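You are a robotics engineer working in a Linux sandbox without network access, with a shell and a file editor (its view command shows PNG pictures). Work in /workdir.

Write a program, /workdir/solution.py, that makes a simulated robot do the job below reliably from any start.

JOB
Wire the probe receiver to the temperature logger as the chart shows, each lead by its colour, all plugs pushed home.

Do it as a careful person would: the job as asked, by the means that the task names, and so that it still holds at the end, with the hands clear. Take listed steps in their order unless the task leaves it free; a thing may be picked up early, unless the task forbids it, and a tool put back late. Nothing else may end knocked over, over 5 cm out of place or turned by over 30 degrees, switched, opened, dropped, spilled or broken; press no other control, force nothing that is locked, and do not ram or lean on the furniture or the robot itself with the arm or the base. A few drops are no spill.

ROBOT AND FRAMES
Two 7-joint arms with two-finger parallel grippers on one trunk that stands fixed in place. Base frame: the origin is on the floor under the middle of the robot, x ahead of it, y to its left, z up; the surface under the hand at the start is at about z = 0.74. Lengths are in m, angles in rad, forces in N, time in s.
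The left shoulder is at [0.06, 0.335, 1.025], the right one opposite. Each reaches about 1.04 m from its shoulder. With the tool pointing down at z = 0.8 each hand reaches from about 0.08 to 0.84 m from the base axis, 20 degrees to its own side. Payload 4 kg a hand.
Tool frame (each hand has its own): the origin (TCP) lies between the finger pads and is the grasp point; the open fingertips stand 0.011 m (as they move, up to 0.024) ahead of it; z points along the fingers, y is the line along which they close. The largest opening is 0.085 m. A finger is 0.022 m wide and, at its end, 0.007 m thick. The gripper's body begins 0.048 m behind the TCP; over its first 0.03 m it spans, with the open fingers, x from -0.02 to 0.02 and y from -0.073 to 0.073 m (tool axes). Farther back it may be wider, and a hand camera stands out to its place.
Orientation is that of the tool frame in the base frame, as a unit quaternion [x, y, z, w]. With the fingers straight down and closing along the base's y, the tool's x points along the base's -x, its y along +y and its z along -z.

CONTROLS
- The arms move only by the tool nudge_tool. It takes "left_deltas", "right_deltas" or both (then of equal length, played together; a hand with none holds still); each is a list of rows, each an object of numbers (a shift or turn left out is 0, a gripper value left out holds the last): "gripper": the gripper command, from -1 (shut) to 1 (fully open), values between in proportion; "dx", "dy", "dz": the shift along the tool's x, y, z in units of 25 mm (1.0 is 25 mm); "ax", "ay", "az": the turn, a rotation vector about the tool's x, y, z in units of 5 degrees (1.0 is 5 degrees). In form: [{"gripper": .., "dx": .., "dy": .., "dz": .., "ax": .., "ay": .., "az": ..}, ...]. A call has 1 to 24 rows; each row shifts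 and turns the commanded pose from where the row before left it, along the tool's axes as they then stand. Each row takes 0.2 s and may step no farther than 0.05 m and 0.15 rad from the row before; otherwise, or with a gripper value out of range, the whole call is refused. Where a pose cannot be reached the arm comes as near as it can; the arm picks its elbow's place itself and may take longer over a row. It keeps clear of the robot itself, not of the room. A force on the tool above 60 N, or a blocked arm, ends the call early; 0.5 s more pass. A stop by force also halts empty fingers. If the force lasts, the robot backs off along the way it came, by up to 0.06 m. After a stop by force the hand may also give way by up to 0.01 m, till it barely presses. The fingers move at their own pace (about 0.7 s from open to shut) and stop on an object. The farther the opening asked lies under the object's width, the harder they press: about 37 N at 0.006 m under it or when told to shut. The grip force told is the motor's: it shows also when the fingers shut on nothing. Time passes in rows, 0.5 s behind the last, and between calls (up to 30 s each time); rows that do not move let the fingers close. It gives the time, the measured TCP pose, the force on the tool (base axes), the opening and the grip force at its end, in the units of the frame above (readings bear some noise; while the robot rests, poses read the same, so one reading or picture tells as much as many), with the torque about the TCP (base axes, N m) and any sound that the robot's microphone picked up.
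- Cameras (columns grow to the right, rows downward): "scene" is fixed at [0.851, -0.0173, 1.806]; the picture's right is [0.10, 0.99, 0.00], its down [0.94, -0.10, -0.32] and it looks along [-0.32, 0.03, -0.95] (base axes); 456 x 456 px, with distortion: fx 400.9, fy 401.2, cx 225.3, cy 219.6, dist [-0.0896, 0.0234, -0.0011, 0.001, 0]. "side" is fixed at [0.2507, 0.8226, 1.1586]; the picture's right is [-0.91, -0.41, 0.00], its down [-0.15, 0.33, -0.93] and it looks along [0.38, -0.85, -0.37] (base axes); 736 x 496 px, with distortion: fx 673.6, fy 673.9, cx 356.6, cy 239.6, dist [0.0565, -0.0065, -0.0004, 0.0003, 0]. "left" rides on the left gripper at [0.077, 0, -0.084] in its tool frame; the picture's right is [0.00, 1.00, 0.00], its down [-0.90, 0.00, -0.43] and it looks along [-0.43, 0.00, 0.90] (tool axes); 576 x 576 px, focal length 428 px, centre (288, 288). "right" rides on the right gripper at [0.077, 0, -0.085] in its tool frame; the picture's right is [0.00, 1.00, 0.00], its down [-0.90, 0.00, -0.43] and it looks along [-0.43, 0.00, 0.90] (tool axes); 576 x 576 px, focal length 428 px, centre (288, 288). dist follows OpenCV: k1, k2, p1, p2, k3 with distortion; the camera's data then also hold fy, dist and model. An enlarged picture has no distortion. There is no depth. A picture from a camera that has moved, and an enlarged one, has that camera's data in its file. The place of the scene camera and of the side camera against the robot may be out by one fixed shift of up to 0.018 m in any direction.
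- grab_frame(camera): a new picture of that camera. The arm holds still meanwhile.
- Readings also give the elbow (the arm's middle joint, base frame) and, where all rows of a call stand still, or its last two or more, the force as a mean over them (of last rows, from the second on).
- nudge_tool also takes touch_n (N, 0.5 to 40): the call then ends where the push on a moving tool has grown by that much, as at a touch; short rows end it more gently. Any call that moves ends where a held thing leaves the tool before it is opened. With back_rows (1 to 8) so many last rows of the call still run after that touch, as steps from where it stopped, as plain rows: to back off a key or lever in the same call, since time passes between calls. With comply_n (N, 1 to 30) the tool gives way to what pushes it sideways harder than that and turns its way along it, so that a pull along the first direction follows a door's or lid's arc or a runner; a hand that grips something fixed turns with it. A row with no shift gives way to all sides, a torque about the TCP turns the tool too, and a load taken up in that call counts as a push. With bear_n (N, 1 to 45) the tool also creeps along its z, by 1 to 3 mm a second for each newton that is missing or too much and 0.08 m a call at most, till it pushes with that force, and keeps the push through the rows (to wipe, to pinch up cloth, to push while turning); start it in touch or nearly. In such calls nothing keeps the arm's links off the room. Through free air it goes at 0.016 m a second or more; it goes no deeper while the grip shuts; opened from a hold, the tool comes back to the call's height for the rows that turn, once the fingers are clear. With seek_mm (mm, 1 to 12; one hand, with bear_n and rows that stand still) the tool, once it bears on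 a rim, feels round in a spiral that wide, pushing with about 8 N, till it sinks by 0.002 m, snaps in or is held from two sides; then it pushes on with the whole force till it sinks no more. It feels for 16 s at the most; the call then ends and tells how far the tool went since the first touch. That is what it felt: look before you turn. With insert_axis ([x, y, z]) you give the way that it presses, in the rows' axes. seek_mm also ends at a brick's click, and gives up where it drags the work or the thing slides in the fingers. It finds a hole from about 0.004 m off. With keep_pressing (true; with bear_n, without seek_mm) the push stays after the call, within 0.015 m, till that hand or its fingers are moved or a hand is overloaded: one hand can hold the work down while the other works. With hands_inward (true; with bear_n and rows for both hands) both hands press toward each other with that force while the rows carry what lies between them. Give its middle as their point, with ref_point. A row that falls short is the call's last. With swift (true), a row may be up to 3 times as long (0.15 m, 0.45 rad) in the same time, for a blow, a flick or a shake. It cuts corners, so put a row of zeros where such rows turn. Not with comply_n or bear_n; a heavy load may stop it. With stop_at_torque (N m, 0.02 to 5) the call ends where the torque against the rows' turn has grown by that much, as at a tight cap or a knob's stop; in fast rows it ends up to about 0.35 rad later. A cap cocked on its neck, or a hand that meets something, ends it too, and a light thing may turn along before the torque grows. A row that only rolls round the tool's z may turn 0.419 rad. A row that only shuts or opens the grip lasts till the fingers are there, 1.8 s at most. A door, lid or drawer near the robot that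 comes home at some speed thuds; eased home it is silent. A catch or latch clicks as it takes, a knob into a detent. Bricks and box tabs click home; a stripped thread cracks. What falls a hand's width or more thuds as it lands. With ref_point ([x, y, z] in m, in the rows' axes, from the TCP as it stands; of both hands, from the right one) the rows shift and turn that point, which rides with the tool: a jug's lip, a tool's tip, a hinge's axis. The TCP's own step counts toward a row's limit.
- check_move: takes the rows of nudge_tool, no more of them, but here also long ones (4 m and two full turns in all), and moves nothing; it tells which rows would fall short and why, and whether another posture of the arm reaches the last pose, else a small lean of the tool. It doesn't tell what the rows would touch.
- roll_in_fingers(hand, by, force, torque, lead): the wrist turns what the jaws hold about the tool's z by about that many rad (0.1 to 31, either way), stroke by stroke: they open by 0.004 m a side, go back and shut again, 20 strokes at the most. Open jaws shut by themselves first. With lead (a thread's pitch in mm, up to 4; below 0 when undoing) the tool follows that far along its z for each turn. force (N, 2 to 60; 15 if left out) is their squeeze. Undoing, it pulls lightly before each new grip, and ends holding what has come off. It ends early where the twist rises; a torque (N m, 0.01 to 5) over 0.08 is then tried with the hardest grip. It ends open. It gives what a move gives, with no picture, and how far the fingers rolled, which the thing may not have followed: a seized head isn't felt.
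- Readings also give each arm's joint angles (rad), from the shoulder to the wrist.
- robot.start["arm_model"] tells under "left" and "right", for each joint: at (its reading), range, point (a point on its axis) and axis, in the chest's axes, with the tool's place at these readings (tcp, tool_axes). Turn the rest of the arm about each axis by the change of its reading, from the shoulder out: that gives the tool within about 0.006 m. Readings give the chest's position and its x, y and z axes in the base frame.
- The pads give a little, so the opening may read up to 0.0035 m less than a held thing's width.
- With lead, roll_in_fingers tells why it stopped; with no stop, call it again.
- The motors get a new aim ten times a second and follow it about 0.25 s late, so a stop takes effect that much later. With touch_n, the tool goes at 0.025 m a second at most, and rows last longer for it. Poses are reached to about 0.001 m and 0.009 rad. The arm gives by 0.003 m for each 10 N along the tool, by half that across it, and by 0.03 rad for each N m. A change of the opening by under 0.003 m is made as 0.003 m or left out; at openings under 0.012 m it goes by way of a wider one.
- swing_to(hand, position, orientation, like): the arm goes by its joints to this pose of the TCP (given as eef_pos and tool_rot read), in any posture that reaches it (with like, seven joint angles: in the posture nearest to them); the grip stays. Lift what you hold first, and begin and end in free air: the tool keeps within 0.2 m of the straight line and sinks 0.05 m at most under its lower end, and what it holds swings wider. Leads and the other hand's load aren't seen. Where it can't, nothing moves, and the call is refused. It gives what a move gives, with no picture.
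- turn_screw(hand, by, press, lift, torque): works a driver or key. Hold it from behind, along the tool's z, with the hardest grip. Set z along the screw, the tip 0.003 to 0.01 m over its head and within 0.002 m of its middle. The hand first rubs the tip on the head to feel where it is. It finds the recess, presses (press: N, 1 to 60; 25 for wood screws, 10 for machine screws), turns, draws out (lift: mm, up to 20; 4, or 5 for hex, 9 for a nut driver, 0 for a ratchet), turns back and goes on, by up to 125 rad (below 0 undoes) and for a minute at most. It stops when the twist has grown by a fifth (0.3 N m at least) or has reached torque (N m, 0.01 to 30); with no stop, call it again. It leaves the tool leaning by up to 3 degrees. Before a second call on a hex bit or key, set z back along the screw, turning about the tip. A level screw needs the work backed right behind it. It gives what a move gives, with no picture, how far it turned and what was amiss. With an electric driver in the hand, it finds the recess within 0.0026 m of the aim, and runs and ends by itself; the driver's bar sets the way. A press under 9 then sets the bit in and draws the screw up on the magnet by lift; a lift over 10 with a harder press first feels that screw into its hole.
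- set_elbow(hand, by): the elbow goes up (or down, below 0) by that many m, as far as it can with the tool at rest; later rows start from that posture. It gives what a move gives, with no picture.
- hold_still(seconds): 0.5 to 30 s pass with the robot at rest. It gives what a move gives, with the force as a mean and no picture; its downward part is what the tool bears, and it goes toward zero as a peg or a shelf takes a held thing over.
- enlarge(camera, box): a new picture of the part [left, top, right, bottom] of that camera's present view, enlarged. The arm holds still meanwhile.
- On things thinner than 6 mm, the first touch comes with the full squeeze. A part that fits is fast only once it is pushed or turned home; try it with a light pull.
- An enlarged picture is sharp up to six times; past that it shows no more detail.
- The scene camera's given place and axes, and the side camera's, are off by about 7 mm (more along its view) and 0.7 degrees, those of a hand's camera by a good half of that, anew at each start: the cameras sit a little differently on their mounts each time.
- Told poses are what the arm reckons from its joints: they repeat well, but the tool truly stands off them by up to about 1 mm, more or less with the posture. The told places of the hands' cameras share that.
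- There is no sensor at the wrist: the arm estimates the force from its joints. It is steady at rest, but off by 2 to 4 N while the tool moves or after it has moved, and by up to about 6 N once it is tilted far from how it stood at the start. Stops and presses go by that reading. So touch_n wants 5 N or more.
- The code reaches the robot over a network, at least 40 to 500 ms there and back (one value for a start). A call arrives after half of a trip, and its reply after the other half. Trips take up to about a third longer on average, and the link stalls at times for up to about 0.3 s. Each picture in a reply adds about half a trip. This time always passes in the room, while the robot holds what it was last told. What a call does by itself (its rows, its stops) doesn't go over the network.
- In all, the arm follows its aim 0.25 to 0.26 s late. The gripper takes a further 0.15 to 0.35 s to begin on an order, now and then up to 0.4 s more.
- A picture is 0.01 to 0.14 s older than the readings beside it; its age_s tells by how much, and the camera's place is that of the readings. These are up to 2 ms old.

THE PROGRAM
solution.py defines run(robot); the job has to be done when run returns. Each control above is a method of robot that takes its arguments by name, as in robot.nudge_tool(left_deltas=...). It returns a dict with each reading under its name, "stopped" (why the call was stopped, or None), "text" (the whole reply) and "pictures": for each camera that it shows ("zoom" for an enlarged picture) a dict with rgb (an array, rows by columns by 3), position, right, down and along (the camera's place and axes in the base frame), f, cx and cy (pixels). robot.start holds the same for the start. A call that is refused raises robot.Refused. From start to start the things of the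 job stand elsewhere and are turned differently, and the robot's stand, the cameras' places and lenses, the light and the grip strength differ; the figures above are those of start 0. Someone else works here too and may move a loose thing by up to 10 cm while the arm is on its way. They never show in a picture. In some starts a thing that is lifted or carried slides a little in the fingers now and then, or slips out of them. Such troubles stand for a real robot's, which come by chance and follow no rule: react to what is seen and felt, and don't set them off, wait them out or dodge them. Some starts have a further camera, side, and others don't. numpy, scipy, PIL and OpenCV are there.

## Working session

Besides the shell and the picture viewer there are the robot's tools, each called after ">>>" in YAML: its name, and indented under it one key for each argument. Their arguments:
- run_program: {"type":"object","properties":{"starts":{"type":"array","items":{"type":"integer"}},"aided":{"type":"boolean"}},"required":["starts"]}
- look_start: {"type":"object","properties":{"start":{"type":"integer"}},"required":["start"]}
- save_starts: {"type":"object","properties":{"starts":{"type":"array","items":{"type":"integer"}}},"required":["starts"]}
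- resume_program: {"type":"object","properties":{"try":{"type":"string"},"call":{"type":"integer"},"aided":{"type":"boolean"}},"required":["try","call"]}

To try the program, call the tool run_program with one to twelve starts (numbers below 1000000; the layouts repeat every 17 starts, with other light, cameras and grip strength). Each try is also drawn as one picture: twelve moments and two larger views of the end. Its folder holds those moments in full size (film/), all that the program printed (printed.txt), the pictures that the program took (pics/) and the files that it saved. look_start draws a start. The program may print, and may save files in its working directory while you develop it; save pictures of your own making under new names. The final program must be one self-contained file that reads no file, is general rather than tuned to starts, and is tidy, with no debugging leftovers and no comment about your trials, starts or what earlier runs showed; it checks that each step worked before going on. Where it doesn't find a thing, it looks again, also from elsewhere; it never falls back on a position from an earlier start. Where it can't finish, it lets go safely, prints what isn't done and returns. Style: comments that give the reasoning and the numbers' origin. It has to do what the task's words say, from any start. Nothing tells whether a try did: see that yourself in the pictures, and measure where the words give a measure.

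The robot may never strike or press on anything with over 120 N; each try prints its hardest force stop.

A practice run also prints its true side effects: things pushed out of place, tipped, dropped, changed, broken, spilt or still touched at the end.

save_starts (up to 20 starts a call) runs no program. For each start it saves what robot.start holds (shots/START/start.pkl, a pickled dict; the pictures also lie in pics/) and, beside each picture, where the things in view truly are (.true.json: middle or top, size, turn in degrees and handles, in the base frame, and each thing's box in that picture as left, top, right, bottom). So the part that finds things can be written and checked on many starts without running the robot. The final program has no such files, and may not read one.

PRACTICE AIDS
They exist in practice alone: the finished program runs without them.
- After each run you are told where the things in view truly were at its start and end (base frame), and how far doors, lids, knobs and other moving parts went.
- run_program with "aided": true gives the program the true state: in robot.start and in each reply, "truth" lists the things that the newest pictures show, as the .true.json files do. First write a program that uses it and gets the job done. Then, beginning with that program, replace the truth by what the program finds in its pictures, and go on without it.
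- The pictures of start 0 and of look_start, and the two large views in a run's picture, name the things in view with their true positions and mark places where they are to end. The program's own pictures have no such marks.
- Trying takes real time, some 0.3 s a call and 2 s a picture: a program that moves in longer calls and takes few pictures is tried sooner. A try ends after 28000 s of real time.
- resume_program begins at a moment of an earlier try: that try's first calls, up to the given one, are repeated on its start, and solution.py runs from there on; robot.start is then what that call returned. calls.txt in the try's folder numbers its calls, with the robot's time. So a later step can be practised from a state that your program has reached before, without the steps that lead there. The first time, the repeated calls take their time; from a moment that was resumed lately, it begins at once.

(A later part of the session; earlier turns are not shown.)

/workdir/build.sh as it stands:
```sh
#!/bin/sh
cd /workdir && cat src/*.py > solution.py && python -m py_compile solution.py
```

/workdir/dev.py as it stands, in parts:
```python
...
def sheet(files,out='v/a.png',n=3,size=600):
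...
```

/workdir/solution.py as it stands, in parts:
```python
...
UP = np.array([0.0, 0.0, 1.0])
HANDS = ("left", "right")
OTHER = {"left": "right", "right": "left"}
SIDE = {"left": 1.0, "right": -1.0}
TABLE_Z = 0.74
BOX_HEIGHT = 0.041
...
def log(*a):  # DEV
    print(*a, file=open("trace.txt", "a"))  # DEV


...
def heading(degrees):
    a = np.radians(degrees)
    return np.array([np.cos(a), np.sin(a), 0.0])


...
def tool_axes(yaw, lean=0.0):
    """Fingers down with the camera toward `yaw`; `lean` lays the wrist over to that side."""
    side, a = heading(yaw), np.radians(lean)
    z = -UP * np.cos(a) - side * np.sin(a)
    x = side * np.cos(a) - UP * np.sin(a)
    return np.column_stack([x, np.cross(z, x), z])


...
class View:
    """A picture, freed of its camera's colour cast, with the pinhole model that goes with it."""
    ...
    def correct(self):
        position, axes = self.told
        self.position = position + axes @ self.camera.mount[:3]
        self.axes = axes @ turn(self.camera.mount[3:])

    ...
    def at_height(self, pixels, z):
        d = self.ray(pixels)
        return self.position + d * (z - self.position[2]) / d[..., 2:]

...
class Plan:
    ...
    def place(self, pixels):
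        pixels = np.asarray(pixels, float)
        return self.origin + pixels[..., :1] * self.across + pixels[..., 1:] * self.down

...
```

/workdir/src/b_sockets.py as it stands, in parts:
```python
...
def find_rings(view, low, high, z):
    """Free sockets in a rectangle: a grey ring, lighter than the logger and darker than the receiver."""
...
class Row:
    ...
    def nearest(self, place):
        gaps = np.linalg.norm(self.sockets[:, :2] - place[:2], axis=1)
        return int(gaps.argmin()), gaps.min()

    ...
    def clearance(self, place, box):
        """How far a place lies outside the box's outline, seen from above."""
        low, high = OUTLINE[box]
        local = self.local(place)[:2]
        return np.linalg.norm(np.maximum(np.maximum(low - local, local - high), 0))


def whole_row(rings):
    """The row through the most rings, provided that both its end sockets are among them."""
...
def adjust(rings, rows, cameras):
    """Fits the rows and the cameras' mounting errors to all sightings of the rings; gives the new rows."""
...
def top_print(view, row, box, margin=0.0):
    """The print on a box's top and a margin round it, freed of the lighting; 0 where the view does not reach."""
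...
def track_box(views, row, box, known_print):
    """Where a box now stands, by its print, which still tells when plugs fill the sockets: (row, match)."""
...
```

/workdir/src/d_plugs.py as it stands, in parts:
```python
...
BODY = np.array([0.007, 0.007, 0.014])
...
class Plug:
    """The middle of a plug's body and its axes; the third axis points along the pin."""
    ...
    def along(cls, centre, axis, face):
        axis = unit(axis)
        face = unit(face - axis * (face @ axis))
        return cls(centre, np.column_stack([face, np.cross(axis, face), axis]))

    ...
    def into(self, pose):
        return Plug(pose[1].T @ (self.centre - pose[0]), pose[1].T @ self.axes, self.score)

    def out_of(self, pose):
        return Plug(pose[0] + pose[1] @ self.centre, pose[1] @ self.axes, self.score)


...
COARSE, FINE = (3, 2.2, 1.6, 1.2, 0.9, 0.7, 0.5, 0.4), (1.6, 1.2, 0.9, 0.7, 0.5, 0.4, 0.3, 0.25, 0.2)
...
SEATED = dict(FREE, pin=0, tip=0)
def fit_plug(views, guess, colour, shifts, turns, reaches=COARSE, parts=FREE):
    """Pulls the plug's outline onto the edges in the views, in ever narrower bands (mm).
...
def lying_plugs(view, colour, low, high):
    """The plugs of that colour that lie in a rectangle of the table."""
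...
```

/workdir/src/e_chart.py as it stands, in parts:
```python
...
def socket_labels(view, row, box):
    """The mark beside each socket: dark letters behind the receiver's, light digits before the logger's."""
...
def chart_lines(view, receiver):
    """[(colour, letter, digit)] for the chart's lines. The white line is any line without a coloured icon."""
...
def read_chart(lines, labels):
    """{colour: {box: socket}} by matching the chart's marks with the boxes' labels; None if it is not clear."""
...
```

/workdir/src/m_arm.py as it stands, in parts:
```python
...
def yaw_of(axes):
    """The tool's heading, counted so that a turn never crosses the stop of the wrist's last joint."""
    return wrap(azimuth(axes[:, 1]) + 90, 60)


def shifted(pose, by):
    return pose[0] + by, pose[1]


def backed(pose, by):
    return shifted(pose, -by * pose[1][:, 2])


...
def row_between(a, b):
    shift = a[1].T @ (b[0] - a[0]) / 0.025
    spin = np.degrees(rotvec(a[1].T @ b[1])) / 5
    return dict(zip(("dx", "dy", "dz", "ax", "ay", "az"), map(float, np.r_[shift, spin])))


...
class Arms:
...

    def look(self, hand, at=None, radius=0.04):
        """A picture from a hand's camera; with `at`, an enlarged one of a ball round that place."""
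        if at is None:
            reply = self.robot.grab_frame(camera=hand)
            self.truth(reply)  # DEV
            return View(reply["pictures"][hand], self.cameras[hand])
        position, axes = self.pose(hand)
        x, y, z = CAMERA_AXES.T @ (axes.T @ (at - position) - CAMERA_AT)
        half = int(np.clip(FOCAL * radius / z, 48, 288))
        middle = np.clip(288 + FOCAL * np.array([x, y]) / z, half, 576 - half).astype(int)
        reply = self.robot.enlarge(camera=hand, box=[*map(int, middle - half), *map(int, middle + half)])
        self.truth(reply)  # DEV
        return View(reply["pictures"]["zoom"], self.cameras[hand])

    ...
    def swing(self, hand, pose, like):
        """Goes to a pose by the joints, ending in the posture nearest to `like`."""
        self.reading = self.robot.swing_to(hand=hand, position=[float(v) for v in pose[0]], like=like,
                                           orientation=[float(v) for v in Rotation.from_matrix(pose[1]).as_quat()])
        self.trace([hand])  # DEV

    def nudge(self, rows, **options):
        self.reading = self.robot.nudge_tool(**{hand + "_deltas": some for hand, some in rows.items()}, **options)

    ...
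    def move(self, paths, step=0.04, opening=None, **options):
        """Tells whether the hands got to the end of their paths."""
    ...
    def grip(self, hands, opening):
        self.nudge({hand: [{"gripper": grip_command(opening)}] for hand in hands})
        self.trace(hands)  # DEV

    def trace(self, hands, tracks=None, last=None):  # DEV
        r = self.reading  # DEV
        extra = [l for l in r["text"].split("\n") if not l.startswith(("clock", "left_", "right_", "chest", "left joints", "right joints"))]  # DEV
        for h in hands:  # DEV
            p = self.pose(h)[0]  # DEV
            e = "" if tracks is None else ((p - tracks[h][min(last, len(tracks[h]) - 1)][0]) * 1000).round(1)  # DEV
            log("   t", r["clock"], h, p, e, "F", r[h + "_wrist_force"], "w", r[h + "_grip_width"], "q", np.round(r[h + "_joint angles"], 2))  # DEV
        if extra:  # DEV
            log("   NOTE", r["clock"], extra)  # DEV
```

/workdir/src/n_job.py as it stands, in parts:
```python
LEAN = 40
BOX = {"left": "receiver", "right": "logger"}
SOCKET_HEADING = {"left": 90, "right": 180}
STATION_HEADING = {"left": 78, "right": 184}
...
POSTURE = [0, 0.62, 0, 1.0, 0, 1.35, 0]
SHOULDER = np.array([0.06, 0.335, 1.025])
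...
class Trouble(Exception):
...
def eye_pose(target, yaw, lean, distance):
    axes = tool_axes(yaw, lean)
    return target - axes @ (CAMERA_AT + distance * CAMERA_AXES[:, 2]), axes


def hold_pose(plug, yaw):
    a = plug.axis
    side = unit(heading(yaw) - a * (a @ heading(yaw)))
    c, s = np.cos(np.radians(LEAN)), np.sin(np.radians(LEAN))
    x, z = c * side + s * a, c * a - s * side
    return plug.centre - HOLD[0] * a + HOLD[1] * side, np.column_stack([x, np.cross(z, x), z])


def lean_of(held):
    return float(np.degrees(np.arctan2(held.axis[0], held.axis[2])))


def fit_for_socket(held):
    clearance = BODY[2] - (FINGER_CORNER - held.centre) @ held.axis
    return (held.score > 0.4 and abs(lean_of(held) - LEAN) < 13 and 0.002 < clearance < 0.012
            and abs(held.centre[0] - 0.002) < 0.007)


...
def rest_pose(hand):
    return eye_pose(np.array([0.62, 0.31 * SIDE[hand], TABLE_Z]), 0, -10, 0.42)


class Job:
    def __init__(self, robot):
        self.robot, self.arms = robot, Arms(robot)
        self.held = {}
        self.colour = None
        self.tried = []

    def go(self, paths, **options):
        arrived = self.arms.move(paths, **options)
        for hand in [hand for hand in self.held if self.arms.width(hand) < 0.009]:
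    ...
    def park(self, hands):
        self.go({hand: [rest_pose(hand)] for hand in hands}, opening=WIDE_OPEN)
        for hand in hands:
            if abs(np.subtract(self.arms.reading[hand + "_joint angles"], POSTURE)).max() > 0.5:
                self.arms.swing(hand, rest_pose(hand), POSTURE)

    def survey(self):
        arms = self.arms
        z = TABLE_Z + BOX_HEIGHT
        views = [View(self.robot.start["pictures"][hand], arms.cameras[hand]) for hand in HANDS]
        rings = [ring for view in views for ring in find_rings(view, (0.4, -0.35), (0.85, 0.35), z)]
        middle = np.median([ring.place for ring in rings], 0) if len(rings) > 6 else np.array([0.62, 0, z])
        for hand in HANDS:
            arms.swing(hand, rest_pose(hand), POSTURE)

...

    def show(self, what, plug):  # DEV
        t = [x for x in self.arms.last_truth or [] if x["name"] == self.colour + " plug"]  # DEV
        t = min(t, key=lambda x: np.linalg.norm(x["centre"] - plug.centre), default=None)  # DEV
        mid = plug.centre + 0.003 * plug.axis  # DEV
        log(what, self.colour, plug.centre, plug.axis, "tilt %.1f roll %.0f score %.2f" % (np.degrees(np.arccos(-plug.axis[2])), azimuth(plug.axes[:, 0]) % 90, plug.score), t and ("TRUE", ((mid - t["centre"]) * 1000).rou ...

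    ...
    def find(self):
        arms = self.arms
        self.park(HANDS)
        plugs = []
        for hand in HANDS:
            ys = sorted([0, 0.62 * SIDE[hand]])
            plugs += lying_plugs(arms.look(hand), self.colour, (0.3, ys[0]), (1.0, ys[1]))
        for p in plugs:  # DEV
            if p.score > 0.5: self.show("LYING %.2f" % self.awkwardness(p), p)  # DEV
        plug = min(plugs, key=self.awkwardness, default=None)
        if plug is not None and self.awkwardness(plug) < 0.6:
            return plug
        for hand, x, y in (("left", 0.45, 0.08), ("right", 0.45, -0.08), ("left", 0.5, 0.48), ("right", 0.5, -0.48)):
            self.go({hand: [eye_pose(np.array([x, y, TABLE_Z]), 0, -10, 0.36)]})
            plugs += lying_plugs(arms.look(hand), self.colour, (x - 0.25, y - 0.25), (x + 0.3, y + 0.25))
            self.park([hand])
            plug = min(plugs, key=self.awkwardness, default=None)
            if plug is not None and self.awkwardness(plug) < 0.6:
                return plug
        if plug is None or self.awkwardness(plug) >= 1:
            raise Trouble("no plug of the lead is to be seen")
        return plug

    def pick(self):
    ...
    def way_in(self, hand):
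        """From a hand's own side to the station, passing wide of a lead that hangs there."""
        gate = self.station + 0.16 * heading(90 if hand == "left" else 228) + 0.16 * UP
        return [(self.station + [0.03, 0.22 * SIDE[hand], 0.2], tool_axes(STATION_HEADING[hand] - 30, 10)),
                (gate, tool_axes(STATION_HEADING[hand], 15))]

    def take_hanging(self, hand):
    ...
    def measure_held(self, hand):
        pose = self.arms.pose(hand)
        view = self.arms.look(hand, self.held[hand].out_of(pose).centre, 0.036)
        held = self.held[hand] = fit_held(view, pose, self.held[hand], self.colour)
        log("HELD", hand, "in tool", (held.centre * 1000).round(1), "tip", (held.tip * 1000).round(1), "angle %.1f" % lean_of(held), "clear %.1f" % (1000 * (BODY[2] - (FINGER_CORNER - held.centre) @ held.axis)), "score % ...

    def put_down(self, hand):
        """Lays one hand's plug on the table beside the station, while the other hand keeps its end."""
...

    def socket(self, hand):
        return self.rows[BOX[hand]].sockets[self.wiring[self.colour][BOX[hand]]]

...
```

```bash
cd /workdir && cp src/n_job.py v/n_job_old.py && python - <<'EOF'
s=open('src/d_plugs.py').read()
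s+='''

def fit_seated(view, socket, colour):
    """A plug that stands in that socket: only its depth and its turn about the pin are open."""
    shifts = np.diag(1 / np.array([0.0007, 0.0007, 0.005]))
    turns = np.diag(1 / np.array([0.02, 0.02, 0.4]))
    starts = [Plug.along(socket + (BODY[2] + gap) * UP, -UP, heading(roll)) for gap in (0, 0.005) for roll in (0, 30, 60)]
    fits = [fit_plug([view], start, colour, shifts, turns, (2.2,) + FINE, SEATED) for start in starts]
    return max(fits, key=lambda plug: plug.score)
'''
open('src/d_plugs.py','w').write(s)

s=open('src/m_arm.py').read()
s=s.replace('''    def trace(self, hands, tracks=None, last=None):  # DEV''','''    def press(self, hand, force, aside=np.zeros(3), rows=5, **options):
        """Shifts `aside`, bears straight down with that force and keeps it up; tells whether something snapped."""
        pose = self.pose(hand)
        self.nudge({hand: [row_between(pose, shifted(pose, aside))] + [{}] * (rows - 1)}, bear_n=force,
                   insert_axis=[float(v) for v in pose[1].T @ -UP], **options)
        return "snap" in self.reading["text"]

    def trace(self, hands, tracks=None, last=None):  # DEV''')
s=s.replace('''    def look(self, hand, at=None''','''    def force(self, hand):
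        return np.array(self.reading[hand + "_wrist_force"], float)

    def look(self, hand, at=None''')
open('src/m_arm.py','w').write(s)

s=open('src/n_job.py').read()
a=s.index('    def survey(self):'); b=s.index('    def show(self')
s=s[:a]+'''    def survey(self, shift):
        """Measures both rows of sockets and the cameras' mounts, and reads the chart."""
        arms = self.arms
        z = TABLE_Z + BOX_HEIGHT
        rings = []

        def sight(hand, pose):
            self.go({hand: [pose]})
            view = arms.look(hand)
            rings.extend(find_rings(view, middle[:2] - (0.18, 0.3), middle[:2] + (0.18, 0.3), z))
            return view

        # The first pictures say roughly where to look; without that, at the middle of the bench.
        first = [View(self.robot.start["pictures"][hand], arms.cameras[hand]) for hand in HANDS]
        places = [ring.place for view in first for ring in find_rings(view, (0.4, -0.35), (0.85, 0.35), z)]
        middle = (np.median(places, 0) if len(places) > 6 else np.array([0.62, 0, z])) + shift
        for hand in HANDS:
            arms.swing(hand, rest_pose(hand), POSTURE)
        tops = [sight("left", eye_pose(middle, 0, -10, 0.32 + np.linalg.norm(shift)))]
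        rows = {box: whole_row([ring for ring in rings if ring.box == box]) for box in BOX.values()}
        if None in rows.values():
            raise Trouble("a row of sockets is not wholly in view")
        middle = (rows["logger"].centre + rows["receiver"].centre) / 2
        tops.append(sight("left", eye_pose(middle, 90, 0, 0.30)))
        sight("left", eye_pose(middle, 90, LEAN, 0.24))
        self.park(["left"])
        tops.append(sight("right", eye_pose(middle, 20, -10, 0.32)))
        tops.append(sight("right", eye_pose(middle, 100, 0, 0.30)))
        sight("right", eye_pose(middle, 180, 0, 0.30))
        charts = [sight("right", (middle + [-0.09, y, 0.18] + shift / 2, tool_axes(180, LEAN + 3))) for y in (0.0, -0.07)]
        sight("right", eye_pose(middle, 180, LEAN, 0.24))
        self.go({"right": [eye_pose(middle - [0.05, 0.15, 0], 100, 0, 0.36)]})
        self.rows = adjust(rings, rows, list(arms.cameras.values()))
        for view in tops + charts:
            view.correct()
        log("ROWS", [(r.centre.tolist(), float(r.yaw)) for r in self.rows.values()], "MOUNT", [c.mount.tolist() for c in arms.cameras.values()])  # DEV
        # A box that was moved meanwhile leaves many sightings off its row.
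        for box, row in self.rows.items():
            gaps = [row.nearest(ring.view.at_height(ring.pixel, row.centre[2]))[1] for ring in rings if ring.box == box]
            log("GAPS", box, len(gaps), np.percentile(gaps, [50, 80, 90, 100]) * 1000)  # DEV
            if np.percentile(gaps, 85) > 0.002:
                raise Trouble("the sightings of the sockets disagree")
        self.prints = {box: np.median([top_print(view, row, box) for view in tops], 0) for box, row in self.rows.items()}
        labels = {box: [socket_labels(view, row, box) for view in tops] for box, row in self.rows.items()}
        self.wiring = read_chart([line for view in charts for line in chart_lines(view, self.rows["receiver"])], labels)
        log(self.wiring)  # DEV
        if self.wiring is None:
            raise Trouble("the chart cannot be read")

    def track(self, views):
        """Follows the boxes if they have been moved; tells whether both were recognised."""
        found = True
        for box, known in self.rows.items():
            row, match = track_box(views, known, box, self.prints[box])
            moved = np.linalg.norm(row.sockets - known.sockets, axis=1).max()
            log("TRACK", box, "match %.2f moved %.1f" % (match, moved * 1000))  # DEV
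            if match < 0.22:
                found = False
            elif moved > 0.005:
                self.rows[box] = row
        return found

    def look_at_boxes(self):
        """Tracks the boxes in a view of their own, with the left hand's camera; the right keeps within a lead's length."""
        look = eye_pose(sum(row.centre for row in self.rows.values()) / 2, 90, 5, 0.4)
        paths = {"left": [look]}
        if self.held:
            paths["right"] = [(look[0] + [-0.17, -0.12, -0.02], tool_axes(175, LEAN))]
        self.go(paths, step=0.025)
        self.track([self.arms.look("left")])

    def choose_station(self):
        """Free table before the boxes where a lead may hang, as near the robot's middle as there is room."""
        places = [np.array([x, 0.02 + y, TABLE_Z]) for x in np.arange(0.41, 0.5, 0.01) for y in np.arange(-0.28, 0.29, 0.02)]

        def cramped(place):
            room = min(row.clearance(place, box) for box, row in self.rows.items())
            return 20 * max(0.05 - room, 0) + 1.5 * max(0.09 - room, 0) + abs(place[1] - 0.02) - 0.1 * place[0]

        self.station = min(places, key=cramped)

'''+s[b:]
s=s.replace('''        plugs = []
        for hand in HANDS:
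            ys = sorted([0, 0.62 * SIDE[hand]])
            plugs += lying_plugs(arms.look(hand), self.colour, (0.3, ys[0]), (1.0, ys[1]))
''','''        views = [arms.look(hand) for hand in HANDS]
        if not self.track(views):
            self.look_at_boxes()
            self.park(["left"])
        self.choose_station()
        plugs = lying_plugs(views[0], self.colour, (0.3, 0), (1.0, 0.62)) + lying_plugs(views[1], self.colour, (0.3, -0.62), (1.0, 0))
''')
a=s.index('    def socket(self, hand):')
s=s[:a]+'''    def lay_down(self):
        """Lets go of the lead so that it lies on the table, from the station out to the holder's side."""
        arms = self.arms
        if len(self.held) == 2:
            self.carry_to_station()
            self.put_down("right")
        hand = next(iter(self.held))
        position, axes = arms.pose(hand)
        end = self.station + [0, 0.26 * SIDE[hand], 0.06]
        high = max(position[2], TABLE_Z + 0.36)
        self.go({hand: [(np.r_[position[:2], high], axes), (np.r_[self.station[:2], high], axes), (end, axes)]}, step=0.025)
        del self.held[hand]

    def socket(self, hand):
        return self.rows[BOX[hand]].sockets[self.wiring[self.colour][BOX[hand]]]

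    def socket_pose(self, hand, height):
        held = self.held[hand]
        for yaw in self.rows[BOX[hand]].yaw + SOCKET_HEADING[hand] + np.arange(0, 36, 5):
            axes = tool_axes(yaw, lean_of(held))
            position = self.socket(hand) - axes @ held.tip
            if np.linalg.norm(position + 0.14 * UP - 0.31 * axes[:, 2] - SHOULDER * [1, SIDE[hand], 1]) < 0.72:
                break
        return position + height * UP, axes

    def depth(self, hand):
        """How far the pin has gone into its socket."""
        return (self.socket(hand) - self.held[hand].out_of(self.arms.pose(hand)).tip)[2]

    def front_poses(self):
        return {"right": (self.station + [0.01, -0.04, 0.215], tool_axes(175, LEAN)),
                "left": (self.station + [0.07, 0.07, 0.215], tool_axes(STATION_HEADING["left"], LEAN))}

    def carry_to_station(self):
        front = self.front_poses()
        self.go({hand: [(np.r_[front[hand][0][:2], max(self.arms.pose(hand)[0][2], front[hand][0][2])], front[hand][1])]
                 for hand in HANDS}, step=0.025)

    def hover(self):
        above = {hand: self.socket_pose(hand, 0.14) for hand in HANDS}
        self.go({"left": [shifted(above["left"], [0, 0.04, 0]), shifted(above["left"], -0.09 * UP)],
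                 "right": [shifted(above["right"], [-0.03, 0, 0]), shifted(above["right"], -0.09 * UP)]}, step=0.025)

    def rise(self):
        self.go({hand: [shifted(self.arms.pose(hand), 0.02 * UP), shifted(self.arms.pose(hand), (0.14 + self.depth(hand)) * UP)]
                 for hand in self.held}, step=(0.006, 0.025))

    def sight_socket(self, hand):
        """Corrects a row by the ring under the hand; tells whether the ring is there."""
        box, socket = BOX[hand], self.socket(hand)
        view = self.arms.look(hand, socket, 0.05)
        rings = find_rings(view, socket[:2] - 0.03, socket[:2] + 0.03, socket[2])
        log("RING", hand, [(r.box, ((r.place - socket) * 1000).round(1)) for r in rings])  # DEV
        for ring in rings:
            if ring.box == box and np.linalg.norm(ring.place - socket) < 0.007:
                self.rows[box] = Row(*self.rows[box].centre + ring.place - socket, self.rows[box].yaw)
                return True
        return False

    def enter(self, hand):
        """Sets the pin into its hole as far as it goes freely."""
        for attempt in range(3):
            self.go({hand: [self.socket_pose(hand, 0.008), self.socket_pose(hand, 0.002)]}, step=0.004)
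            self.arms.press(hand, 9, rows=8, **({"seek_mm": 5} if attempt else {}))
            self.seat("ENTER", hand)  # DEV
            if self.depth(hand) > 0.003:
                return True
            self.arms.press(hand, 1)
            self.go({hand: [shifted(self.arms.pose(hand), 0.015 * UP)]}, step=0.005)
            self.measure_held(hand)
            if not fit_for_socket(self.held[hand]):
                break
        return False

    def push_home(self, hand):
        """Raises the push in steps until the plug snaps in or slides in the fingers; tells whether it snapped."""
        arms, given = self.arms, np.zeros(3)
        for force in (13, 18, 23, 28, 33, 39, 45):
            aside = 0.0005 * arms.force(hand) * [1, 1, 0]
            given += aside
            snapped = arms.press(hand, force, aside)
            self.seat("PUSH %d" % force, hand)  # DEV
            if snapped or self.depth(hand) > 0.016:
                break
        arms.press(hand, 1, -given, rows=6)
        self.seat("RELAX", hand)  # DEV
        return snapped

    def seat(self, what, hand):  # DEV
        r = self.arms.reading  # DEV
        log(what, hand, r["clock"], "tip", ((self.held[hand].out_of(self.arms.pose(hand)).tip - self.socket(hand)) * 1000).round(1), "F", r[hand + "_wrist_force"], "grip", r[hand + "_grip_force"], "SNAP" if "snap" in r["text"] else "", r["stopped"] or "")  # DEV

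    def release(self, hand):
        del self.held[hand]
        self.arms.grip([hand], 0.026)
        self.go({hand: [backed(self.arms.pose(hand), 0.04)]}, step=0.012)

    def confirm_home(self, hand, snapped):
        """Lets go and looks; a plug that still stands proud is gripped afresh and pushed again."""
        arms, socket = self.arms, self.socket(hand)
        for _ in range(4):
            yaw = yaw_of(arms.pose(hand)[1])
            self.release(hand)
            plug = fit_seated(arms.look(hand, socket + BODY[2] * UP), socket, self.colour)
            gap = plug.centre[2] - BODY[2] - socket[2]
            log("SEATED", hand, "gap %.1f score %.2f" % (gap * 1000, plug.score), ((plug.centre - socket) * 1000).round(1), snapped)  # DEV
            if plug.score < 0.5 or gap < (0.003 if snapped else 0.0015):
                return snapped or plug.score >= 0.5
            self.go({hand: [hold_pose(plug, yaw)]}, step=0.008)
            arms.grip([hand], 0)
            self.held[hand] = plug.into(arms.pose(hand))
            snapped = self.push_home(hand)
        self.release(hand)
        return snapped

    def plug_in(self):
        arms = self.arms
        front = self.front_poses()
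        self.go({hand: [(np.r_[front[hand][0][:2], (arms.pose(hand)[0][2] * 3 + front[hand][0][2]) / 4], front[hand][1]),
                        front[hand]] for hand in HANDS}, step=0.025)
        self.hover()
        if not all([self.sight_socket(hand) for hand in HANDS]):
            self.rise()
            self.look_at_boxes()
            self.hover()
            for hand in HANDS:
                self.sight_socket(hand)
        for hand in HANDS:
            self.measure_held(hand)
        if not all(map(fit_for_socket, self.held.values())):
            raise Trouble("a plug has slid in the fingers")
        # A plug that is home cannot be pulled out of the loose box again, so both pins go into their holes first.
        self.go({hand: [self.socket_pose(hand, 0.016)] for hand in HANDS}, step=0.012)
        if not all(self.enter(hand) for hand in HANDS):
            raise Trouble("a pin did not find its hole")
        snapped = {hand: self.push_home(hand) for hand in HANDS}
        self.finished = True
        home = [self.confirm_home(hand, snapped[hand]) for hand in HANDS]
        away = {"left": [0, 0.06, 0.12], "right": [-0.04, -0.02, 0.13]}
        self.go({hand: [shifted(backed(arms.pose(hand), 0.02), 0.02 * UP), shifted(arms.pose(hand), away[hand])] for hand in HANDS}, step=0.025)
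        self.go({"left": [(np.array([0.58, 0.25, 1.02]), tool_axes(70, 10))], "right": [(np.array([0.48, -0.22, 1.02]), tool_axes(120, 10))]})
        self.robot.grab_frame(camera="scene")  # DEV
        return all(home)

    def regroup(self):
        """After something went wrong: takes held plugs clear of the boxes, and empty hands out of the way."""
        arms = self.arms
        for hand in HANDS:
            arms.look(hand)  # DEV
        self.robot.grab_frame(camera="scene")  # DEV
        if len(self.held) == 2 and self.depth("right") > -0.1 and self.rows["logger"].clearance(arms.pose("right")[0], "logger") < 0.02:
            self.rise()
            self.carry_to_station()
        for hand in HANDS:
            if hand not in self.held:
                arms.grip([hand], 0.035)
                pose = backed(arms.pose(hand), 0.04)
                way_out = self.way_in(hand)[::-1]
                if np.linalg.norm((pose[0] - self.station)[:2]) < 0.15 and self.held:
                    path = [pose, shifted(pose, 0.04 * heading(yaw_of(pose[1])))] + way_out
                else:
                    up = shifted(pose, max(TABLE_Z + 0.24 - pose[0][2], 0) * UP)
                    path = [pose, up, (np.r_[way_out[1][0][:2], up[0][2]], way_out[1][1])]
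                arms.move({hand: path}, step=0.025)

    def wire(self, colour):
        self.colour, self.tried, self.finished = colour, [], False
        troubles, muddled = 0, False
        for _ in range(30):
            self.save()  # DEV
            try:
                poor = [hand for hand in self.held if not fit_for_socket(self.held[hand])]
                if muddled:
                    muddled = False
                    self.regroup()
                elif not self.held:
                    self.pick()
                elif len(self.held) == 1:
                    self.take_hanging(OTHER[next(iter(self.held))])
                elif poor:
                    self.put_down(poor[0])
                else:
                    return self.plug_in()
            except (Trouble, self.robot.Refused) as trouble:
                log("TROUBLE", self.arms.reading["clock"], trouble)  # DEV
                troubles, muddled = troubles + 1, True
                if troubles > 4 or self.finished:  # DEV
                    raise SystemExit("too many troubles")  # DEV
        return False

    def run(self):
        if not self.restore():  # DEV
            self.survey(np.zeros(3))
        for colour in sorted(self.wiring, key=lambda c: -self.wiring[c]["receiver"]):
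            if colour in self.done:  # DEV
                continue  # DEV
            log("=====", colour, self.arms.reading["clock"])  # DEV
            if not self.wire(colour):
                return
            self.done.append(colour)
        self.park(HANDS)
        self.save()  # DEV
        middle = sum(row.centre for row in self.rows.values()) / 2  # DEV
        self.go({"right": [eye_pose(middle - [0.05, 0.15, 0], 100, 0, 0.36)]})  # DEV
        for y in (-0.06, 0.06):  # DEV
            self.go({"right": [eye_pose(middle + [0, y, 0], 180, 20, 0.3)]})  # DEV
            self.arms.look("right")  # DEV
        self.go({"right": [eye_pose(middle - [0.05, 0.15, 0], 100, 0, 0.36)]})  # DEV
        self.park(HANDS)  # DEV

    def save(self):  # DEV
        import pickle  # DEV
        state = dict(rows={b: (*r.centre, r.yaw) for b, r in self.rows.items()}, wiring=self.wiring, prints=self.prints, station=getattr(self, "station", None), done=self.done,  # DEV
                     held={h: (p.centre, p.axes, p.score) for h, p in self.held.items()}, cameras={h: (c.gain, c.mount) for h, c in self.arms.cameras.items()})  # DEV
        pickle.dump(state, open("state_%.1f.pkl" % self.arms.reading["clock"], "wb"))  # DEV
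        log("STATE", "%.1f" % self.arms.reading["clock"], list(self.held))  # DEV

    def restore(self):  # DEV
        import pickle  # DEV
        if self.robot.start["clock"] == 0:  # DEV
            return False  # DEV
        state = pickle.loads(RESUME)  # DEV
        self.rows = {b: Row(*v) for b, v in state["rows"].items()}  # DEV
        self.wiring, self.prints, self.station, self.done = state["wiring"], state["prints"], state["station"], state["done"]  # DEV
        self.held = {h: Plug(*v) for h, v in state["held"].items()}  # DEV
        for h, (gain, mount) in state["cameras"].items():  # DEV
            self.arms.cameras[h].gain, self.arms.cameras[h].mount = gain, mount  # DEV
        log("ROWS", [(r.centre.tolist(), float(r.yaw)) for r in self.rows.values()], "MOUNT", [c.mount.tolist() for c in self.arms.cameras.values()], "GAIN", [c.gain.tolist() for c in self.arms.cameras.values()])  # DEV
        return True  # DEV


def run(robot):
    if robot.start["clock"] > 0:  # DEV
        robot.start["pictures"] = {h: {"rgb": np.ones((576, 576, 3))} for h in HANDS}  # DEV
    try:  # DEV
        Job(robot).run()
    except SystemExit as e:  # DEV
        log("EXIT", e)  # DEV
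        print("EXIT", e)  # DEV
'''
s=s.replace('''        self.tried = []

    def go''','''        self.tried = []
        self.done = []

    def go''')
open('src/n_job.py','w').write(s)
EOF
cat > res.py <<'EOF'
# usage: res.py RUN CLOCK -> builds solution.py with that state, prints the call number
import sys,os
run,clock=sys.argv[1],float(sys.argv[2])
os.system('./build.sh')
b=open(f'runs/{run}/state_{clock:.1f}.pkl','rb').read()
open('solution.py','a').write(f'\nRESUME = {b!r}\n')
L=[l.split() for l in open(f'runs/{run}/calls.txt')]
print([(l[0],l[1],l[3]) for l in L if abs(float(l[1])-clock)<0.3])
EOF
cat > sm.sh <<'EOF'
#!/bin/sh
# short summary of runs
for d in "$@"; do echo "## $d"; grep -E "${PAT:-^====|TROUBLE|EXIT|SNAP|^SEATED|NOTE|^ENTER|False}" runs/$d/trace.txt | cut -c1-${W:-170}; done
EOF
chmod +x sm.sh; ./build.sh && echo built
```

```text
built
```

>>> run_program:
  starts: [0,7]

```text
start 0: the program ran to its end; ended at 887 s after 517 calls; force stops 0; side effects: none; picture: runs/021_start0/film.png
truly, at the start (base frame, m): red lead middle [0.619, -0.327, 0.742]; red plug middle [0.77, -0.341, 0.747], turned -95.0 degrees; red plug middle [0.468, -0.314, 0.747], turned -95.0 degrees; orange lead middle [0.575, 0.19, 0.742]; orange plug middle [0.726, 0.196, 0.747], turned -88.0 degrees; orange plug middle [0.423, 0.183, 0.747], turned -88.0 degrees; purple lead middle [0.725, 0.249, 0.743]; purple plug middle [0.87, 0.205, 0.747], turned -108.0 degrees; purple plug middle [0.576, 0.286, 0.747], turned -102.0 degrees; blue lead middle [0.629, -0.275, 0.742]; blue plug middle [0.778, -0.302, 0.747], turned -100.0 degrees; blue plug middle [0.479, -0.248, 0.747], turned -100.0 degrees; white lead middle [0.585, 0.363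, 0.742]; white plug middle [0.728, 0.413, 0.747], turned -71.0 degrees; white plug middle [0.443, 0.312, 0.747], turned -71.0 degrees; yellow lead middle [0.619, 0.237, 0.743]
truly, at the end (base frame, m): red lead middle [0.623, 0.028, 0.851]; red plug middle [0.66, 0.064, 0.793], turned 0.0 degrees; red plug middle [0.553, 0.015, 0.793], turned 5.0 degrees; orange lead middle [0.623, 0.036, 0.821]; orange plug middle [0.549, 0.053, 0.793], turned -175.0 degrees; orange plug middle [0.66, 0.026, 0.793], turned 90.0 degrees; purple lead middle [0.618, -0.04, 0.856]; purple plug middle [0.564, -0.098, 0.793], turned -175.0 degrees; purple plug middle [0.66, -0.012, 0.793], turned 90.0 degrees; blue lead middle [0.621, -0.059, 0.838]; blue plug middle [0.66, -0.05, 0.793], turned -1.0 degrees; blue plug middle [0.557, -0.022, 0.794], turned 4.0 degrees; white lead middle [0.628, -0.074, 0.856]; white plug middle [0.561, -0.06, 0.793], turned -177.0 degrees; white plug middle [0.66, -0.088, 0.793], turned 89.0 degrees; yellow lead middle [0.627, -0.141, 0.862]

start 7: the program crashed; ended at 20 s after 4 calls; force stops 0; side effects: none; picture: runs/021_start7/film.png
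truly, at the start (base frame, m): red lead middle [0.55, -0.287, 0.743]; red plug middle [0.702, -0.279, 0.747], turned -89.0 degrees; red plug middle [0.398, -0.298, 0.747], turned -86.0 degrees; orange lead middle [0.645, 0.198, 0.743]; orange plug middle [0.797, 0.189, 0.747], turned -93.0 degrees; orange plug middle [0.494, 0.206, 0.747], turned -93.0 degrees; purple lead middle [0.565, 0.333, 0.743]; purple plug middle [0.715, 0.323, 0.747], turned -94.0 degrees; purple plug middle [0.414, 0.342, 0.747], turned -93.0 degrees; blue lead middle [0.668, -0.304, 0.743]; blue plug middle [0.82, -0.297, 0.747], turned -88.0 degrees; blue plug middle [0.516, -0.31, 0.747], turned -89.0 degrees; white lead middle [0.621, 0.355, 0.743]; white plug middle [0.763, 0.407, 0.747], turned -70.0 degrees; white plug middle [0.479, 0.301, 0.747], turned -69.0 degrees; yellow lead middle [0.755, 0.203, 0.743]
truly, at the end (base frame, m): red lead middle [0.55, -0.287, 0.743]; red plug middle [0.702, -0.279, 0.747], turned -89.0 degrees; red plug middle [0.398, -0.298, 0.747], turned -86.0 degrees; orange lead middle [0.645, 0.198, 0.743]; orange plug middle [0.797, 0.189, 0.747], turned -93.0 degrees; orange plug middle [0.494, 0.206, 0.747], turned -93.0 degrees; purple lead middle [0.565, 0.333, 0.743]; purple plug middle [0.715, 0.323, 0.747], turned -94.0 degrees; purple plug middle [0.414, 0.342, 0.747], turned -93.0 degrees; blue lead middle [0.668, -0.304, 0.743]; blue plug middle [0.82, -0.297, 0.747], turned -88.0 degrees; blue plug middle [0.516, -0.31, 0.747], turned -89.0 degrees; white lead middle [0.621, 0.355, 0.743]; white plug middle [0.763, 0.407, 0.747], turned -70.0 degrees; white plug middle [0.479, 0.301, 0.747], turned -69.0 degrees; yellow lead middle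 [0.755, 0.203, 0.743]
Traceback (most recent call last):
  File "solution.py", line 1330, in run
    Job(robot).run()
    ~~~~~~~~~~~~~~^^
  File "solution.py", line 1287, in run
    self.survey(np.zeros(3))
    ~~~~~~~~~~~^^^^^^^^^^^^^
  File "solution.py", line 900, in survey
    raise Trouble("a row of sockets is not wholly in view")
<run_path>.Trouble: a row of sockets is not wholly in view
```

```bash
cd /workdir; ./sm.sh 021_start0; grep -E "GAPS|TRACK" runs/021_start0/trace.txt | tr '\n' ';'; ls runs/021_start7/pics; python -c "
from dev import *
import glob
P='runs/021_start0/pics/'
f=sorted(glob.glob(P+'*_scene.png'))[-1:]+sorted(glob.glob(P+'*_right.png'))[-2:]
sheet(f+sorted(glob.glob('runs/021_start7/pics/*_left.png'))[-1:],n=2,size=700)"
```

```text
## 021_start0
===== green 46.2
ENTER left 136.7 tip [ 0.1 -0.5 -4.7] F [1.2, 1.0, 8.2] grip 37.0  
ENTER right 140.4 tip [ 0.2  0.  -8.6] F [-1.2, -2.2, 8.5] grip 36.5  
PUSH 28 left 146.7 tip [  0.6  -1.  -14.4] F [-2.7, 1.6, 26.5] grip 36.6 SNAP 
PUSH 23 right 153.2 tip [  1.   -0.1 -13.5] F [-0.9, 0.0, 20.5] grip 36.9 SNAP 
SEATED left gap -0.4 score 0.98 [ 0.1 -0.9 13.6] True
SEATED right gap -0.0 score 0.98 [ 0.4 -0.1 14. ] True
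===== yellow 165.5
ENTER left 258.0 tip [ 0.1 -0.  -9.3] F [0.6, 2.0, 8.8] grip 37.3  
ENTER right 261.7 tip [ 0.3 -0.2 -4.2] F [-0.7, -1.9, 9.0] grip 36.7  
PUSH 13 left 263.3 tip [  0.4  -0.1 -13.9] F [0.8, 2.5, 9.8] grip 37.1 SNAP 
PUSH 28 right 271.4 tip [  0.3  -0.1 -13.8] F [-5.0, -1.4, 28.1] grip 36.6 SNAP 
SEATED left gap -0.4 score 0.97 [ 0.  -0.7 13.6] True
SEATED right gap 0.0 score 0.96 [ 0.4  0.6 14. ] True
===== white 283.7
ENTER left 376.1 tip [-0.  -0.8 -8.7] F [-0.3, 0.0, 7.3] grip 36.8  
ENTER right 379.9 tip [-0.4 -0.2 -8.5] F [-1.2, -1.4, 6.3] grip 37.0  
PUSH 18 left 383.1 tip [  0.   -0.8 -14.8] F [-1.2, -0.1, 12.1] grip 37.1 SNAP 
PUSH 18 right 388.0 tip [ -0.1  -0.2 -14.4] F [-3.5, -2.9, 18.0] grip 37.3 SNAP 
SEATED left gap -0.4 score 0.96 [ 0.3 -0.5 13.6] True
SEATED right gap 0.1 score 0.96 [-0.1 -0.1 14.1] True
===== blue 400.4
ENTER left 489.0 tip [ 0.3 -0.1 -8.1] F [0.1, 0.8, 7.1] grip 36.7  
ENTER right 492.7 tip [ 0.1 -0.3 -8.9] F [-1.2, -5.5, 7.5] grip 36.5  
PUSH 18 left 495.9 tip [  0.5  -0.4 -13.6] F [-1.8, 1.9, 16.9] grip 36.7 SNAP 
PUSH 13 right 499.2 tip [ -0.1  -0.6 -13.1] F [-0.3, -1.3, 9.2] grip 36.4 SNAP 
SEATED left gap -0.6 score 0.98 [ 0.1 -1.  13.4] True
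SEATED right gap 0.4 score 0.98 [ 0.6 -0.1 14.4] True
===== purple 511.0
ENTER left 602.3 tip [ 0.2 -1.4 -8.3] F [1.3, -0.2, 6.4] grip 37.2  
ENTER right 606.1 tip [ 0.5 -0.1 -7.5] F [-0.8, -1.5, 5.1] grip 36.5  
PUSH 23 left 610.8 tip [  0.1  -1.5 -15.1] F [-3.3, 0.8, 21.4] grip 37.1 SNAP 
PUSH 18 right 615.7 tip [  0.7  -0.2 -14.2] F [-0.9, -1.1, 14.0] grip 37.0 SNAP 
SEATED left gap -0.5 score 0.97 [-0.  -0.9 13.5] True
SEATED right gap 0.0 score 0.98 [ 0.5  0.  14. ] True
===== orange 627.6
ENTER left 721.8 tip [ 0.1 -1.  -8.7] F [0.2, -1.5, 7.4] grip 36.9  
ENTER right 725.5 tip [ 1.  -0.1 -4.8] F [-1.3, -4.0, 8.2] grip 36.9  
PUSH 23 left 730.4 tip [  0.4  -1.  -14.9] F [0.6, 0.7, 21.7] grip 36.7 SNAP 
PUSH 28 right 738.5 tip [  1.2  -0.3 -14.7] F [-1.4, -0.4, 27.1] grip 36.7 SNAP 
SEATED left gap -0.6 score 0.97 [ 0.  -1.2 13.4] True
SEATED right gap 0.2 score 0.97 [ 0.4 -0.  14.2] True
===== red 750.5
ENTER left 840.0 tip [-0.2 -0.7 -8.7] F [-1.6, 1.7, 7.7] grip 36.7  
ENTER right 843.8 tip [-0.4 -0.9 -5.9] F [-2.2, -5.4, 8.8] grip 37.2  
PUSH 18 left 846.9 tip [  0.   -0.8 -14.4] F [0.5, 0.6, 12.6] grip 36.9 SNAP 
PUSH 33 right 856.6 tip [  2.4  -0.7 -15.8] F [4.1, 2.5, 23.7] grip 37.1 SNAP 
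SEATED left gap -0.5 score 0.97 [ 0.6 -0.6 13.5] True
SEATED right gap -0.3 score 0.98 [ 0.4  0.  13.7] True
GAPS receiver 72 [ 0.3384  0.692  23.5195 24.409 ];GAPS logger 59 [0.2226 0.3885 0.4957 0.7354];TRACK receiver match 0.46 moved 1.0;TRACK logger match 0.51 moved 1.0;TRACK receiver match 0.38 moved 1.8;TRACK logger match 0.40 moved 1.0;TRACK receiver match 0.36 moved 1.5;TRACK logger match 0.36 moved 2.5;TRACK receiver match 0.37 moved 1.0;TRACK logger match 0.34 moved 1.0;TRACK receiver match 0.37 moved 1.0;TRACK logger match 0.35 moved 1.0;TRACK receiver match 0.37 moved 1.0;TRACK logger match 0.29 moved 1.0;TRACK receiver match 0.37 moved 1.0;TRACK logger match 0.27 moved 1.0;000_left.json
000_left.png
000_right.json
000_right.png
000_scene.json
000_scene.png
000_side.json
000_side.png
006_left.json
006_left.png
```

View /workdir/v/a.png

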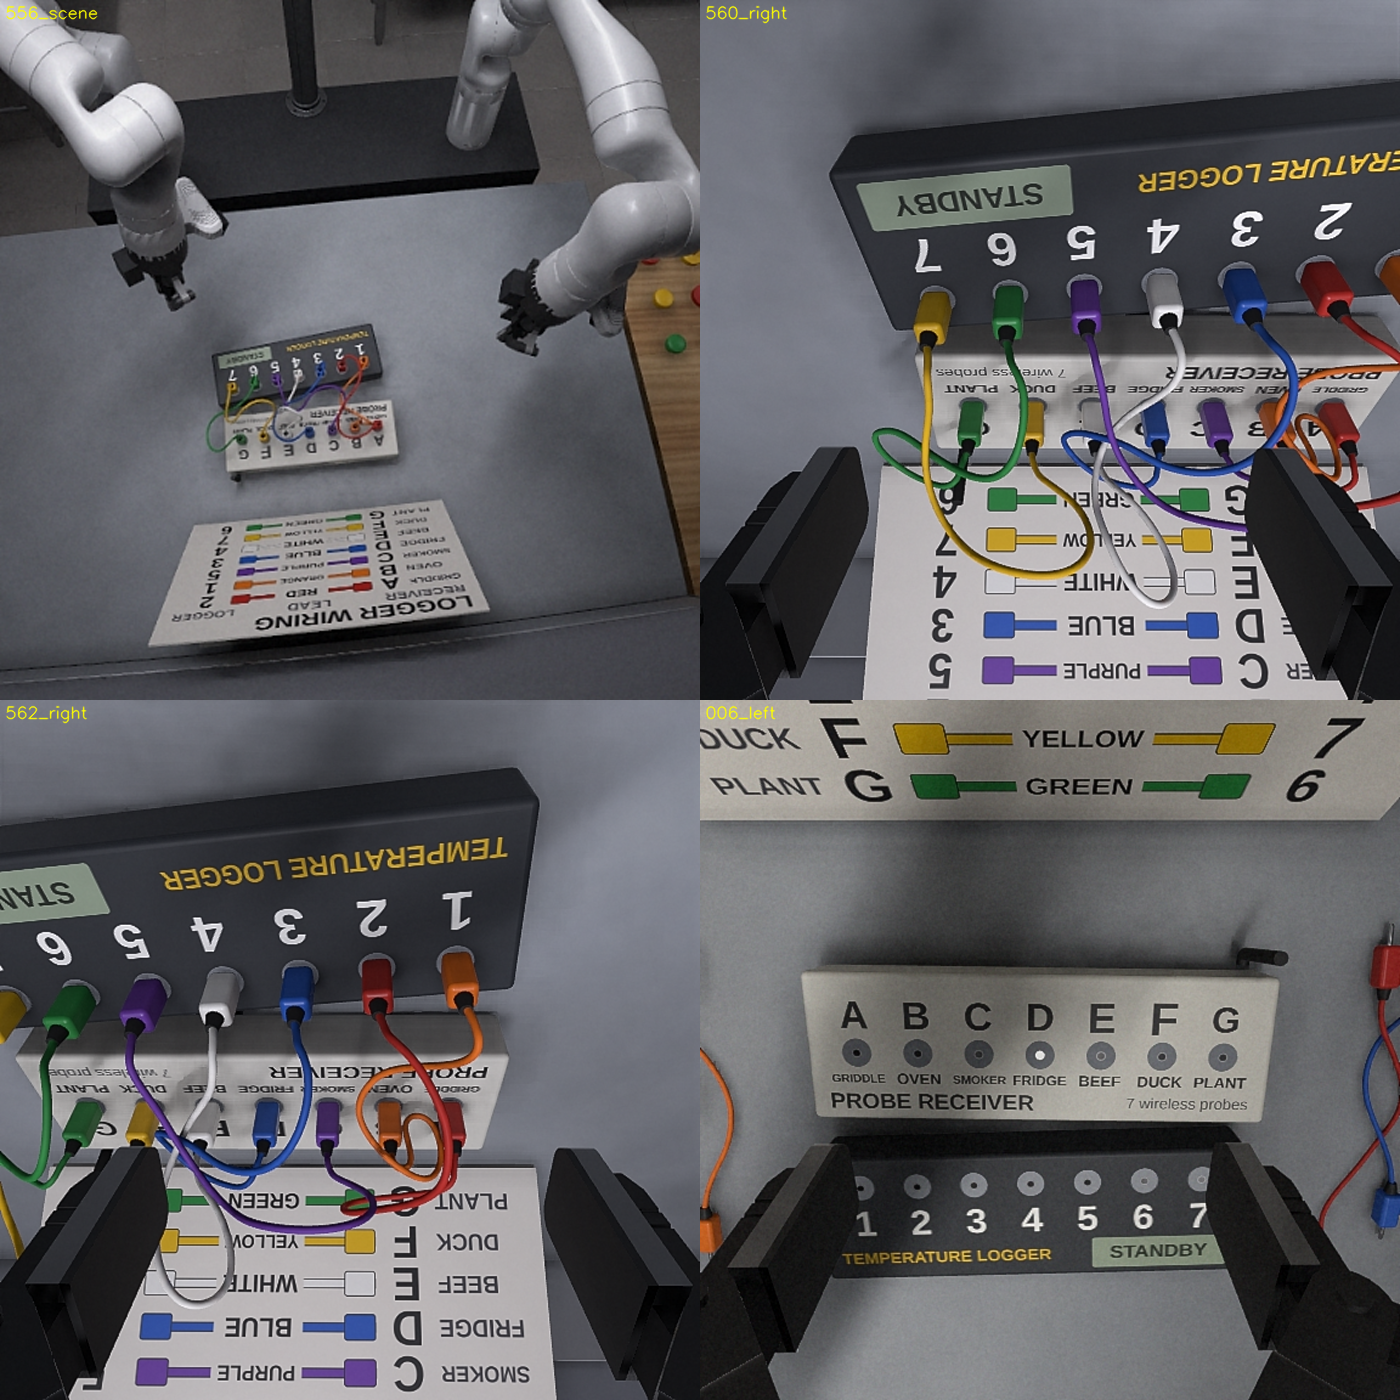

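```bash
cd /workdir && for r in 021_start0 021_start7 017_start0 017_start1 017_start3 017_start7 016_start0 016_start1 016_start3; do echo $r $(stat -c %y runs/$r/solution.py | cut -c12-19) first $(ls -tr --time-style=+%T -l runs/$r/pics | sed -n 2p | awk '{print $6}') last $(ls -t --time-style=+%T -l runs/$r/pics | sed -n 2p | awk '{print $6}') film $(stat -c %y runs/$r/film.png | cut -c12-19) $(tail -1 runs/$r/calls.txt) pics $(ls runs/$r/pics/*.png | wc -l); done; ls -l --time-style=+%T runs/021_start0/state* | awk '{print $6,$7}' | sort | head -40; ps aux --sort=-%cpu | head -5
```

```text
021_start0 12:01:23 first 00:00:00 last 00:00:00 film 00:00:00 517 887.2 s nudge_tool pics 148
021_start7 12:01:22 first 00:00:00 last 00:00:00 film 00:00:00 4 19.6 s grab_frame pics 5
017_start0 11:12:08 first 00:00:00 last 00:00:00 film 00:00:00 163 505.6 s enlarge pics 54
017_start1 11:12:08 first 00:00:00 last 00:00:00 film 00:00:00 100 381.8 s enlarge pics 35
017_start3 11:12:08 first 00:00:00 last 00:00:00 film 00:00:00 174 615.6 s enlarge pics 56
017_start7 11:12:09 first 00:00:00 last 00:00:00 film 00:00:00 98 346.3 s enlarge pics 35
016_start0 10:51:32 first 00:00:00 last 00:00:00 film 00:00:00 201 368.4 s nudge_tool pics 72
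016_start1 10:51:32 first 00:00:00 last 00:00:00 film 00:00:00 197 372.1 s nudge_tool pics 71
016_start3 10:51:33 first 00:00:00 last 00:00:00 film 00:00:00 189 365.2 s nudge_tool pics 67
12:01:56 runs/021_start0/state_46.2.pkl
12:02:09 runs/021_start0/state_59.5.pkl
12:03:01 runs/021_start0/state_92.0.pkl
12:03:12 runs/021_start0/state_98.9.pkl
12:04:00 runs/021_start0/state_124.0.pkl
12:05:19 runs/021_start0/state_165.5.pkl
12:05:32 runs/021_start0/state_179.6.pkl
12:06:27 runs/021_start0/state_213.9.pkl
12:06:39 runs/021_start0/state_220.6.pkl
12:07:21 runs/021_start0/state_245.4.pkl
12:08:52 runs/021_start0/state_283.7.pkl
12:09:05 runs/021_start0/state_297.6.pkl
12:10:10 runs/021_start0/state_333.7.pkl
12:10:23 runs/021_start0/state_340.8.pkl
12:11:08 runs/021_start0/state_364.1.pkl
12:12:33 runs/021_start0/state_400.4.pkl
12:12:45 runs/021_start0/state_414.1.pkl
12:13:31 runs/021_start0/state_445.1.pkl
12:13:43 runs/021_start0/state_451.8.pkl
12:14:28 runs/021_start0/state_476.8.pkl
12:15:35 runs/021_start0/state_511.0.pkl
12:15:46 runs/021_start0/state_525.1.pkl
12:16:35 runs/021_start0/state_560.8.pkl
12:16:46 runs/021_start0/state_567.8.pkl
12:17:22 runs/021_start0/state_590.6.pkl
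12:18:30 runs/021_start0/state_627.6.pkl
12:18:44 runs/021_start0/state_645.9.pkl
12:19:32 runs/021_start0/state_680.3.pkl
12:19:42 runs/021_start0/state_686.9.pkl
12:20:13 runs/021_start0/state_709.9.pkl
12:21:47 runs/021_start0/state_750.5.pkl
12:21:59 runs/021_start0/state_764.4.pkl
12:22:49 runs/021_start0/state_796.1.pkl
12:23:00 runs/021_start0/state_802.9.pkl
12:23:42 runs/021_start0/state_828.2.pkl
12:25:21 runs/021_start0/state_872.7.pkl
USER       PID %CPU %MEM    VSZ   RSS TTY      STAT START   TIME COMMAND
agent     4466  3.5  0.0   5804  3000 ?        S    12:52   0:00 bash /dev/fd/3
root         1  0.2  0.3  65672 13696 ?        S<Ll 09:33   0:32 /process_api --firecracker-init --addr 0.0.0.0:2024 --max-ws-buffer-size 32768 --block-local-connections --log-vsock-port 5002 --control-vsock-port 5001 --listen-vsock-port 2024 --tcp-readiness-only --auth-required
root      4289  0.0  0.0      0     0 ?        I    12:01   0:00 [kworker/1:3-cgroup_free]
```

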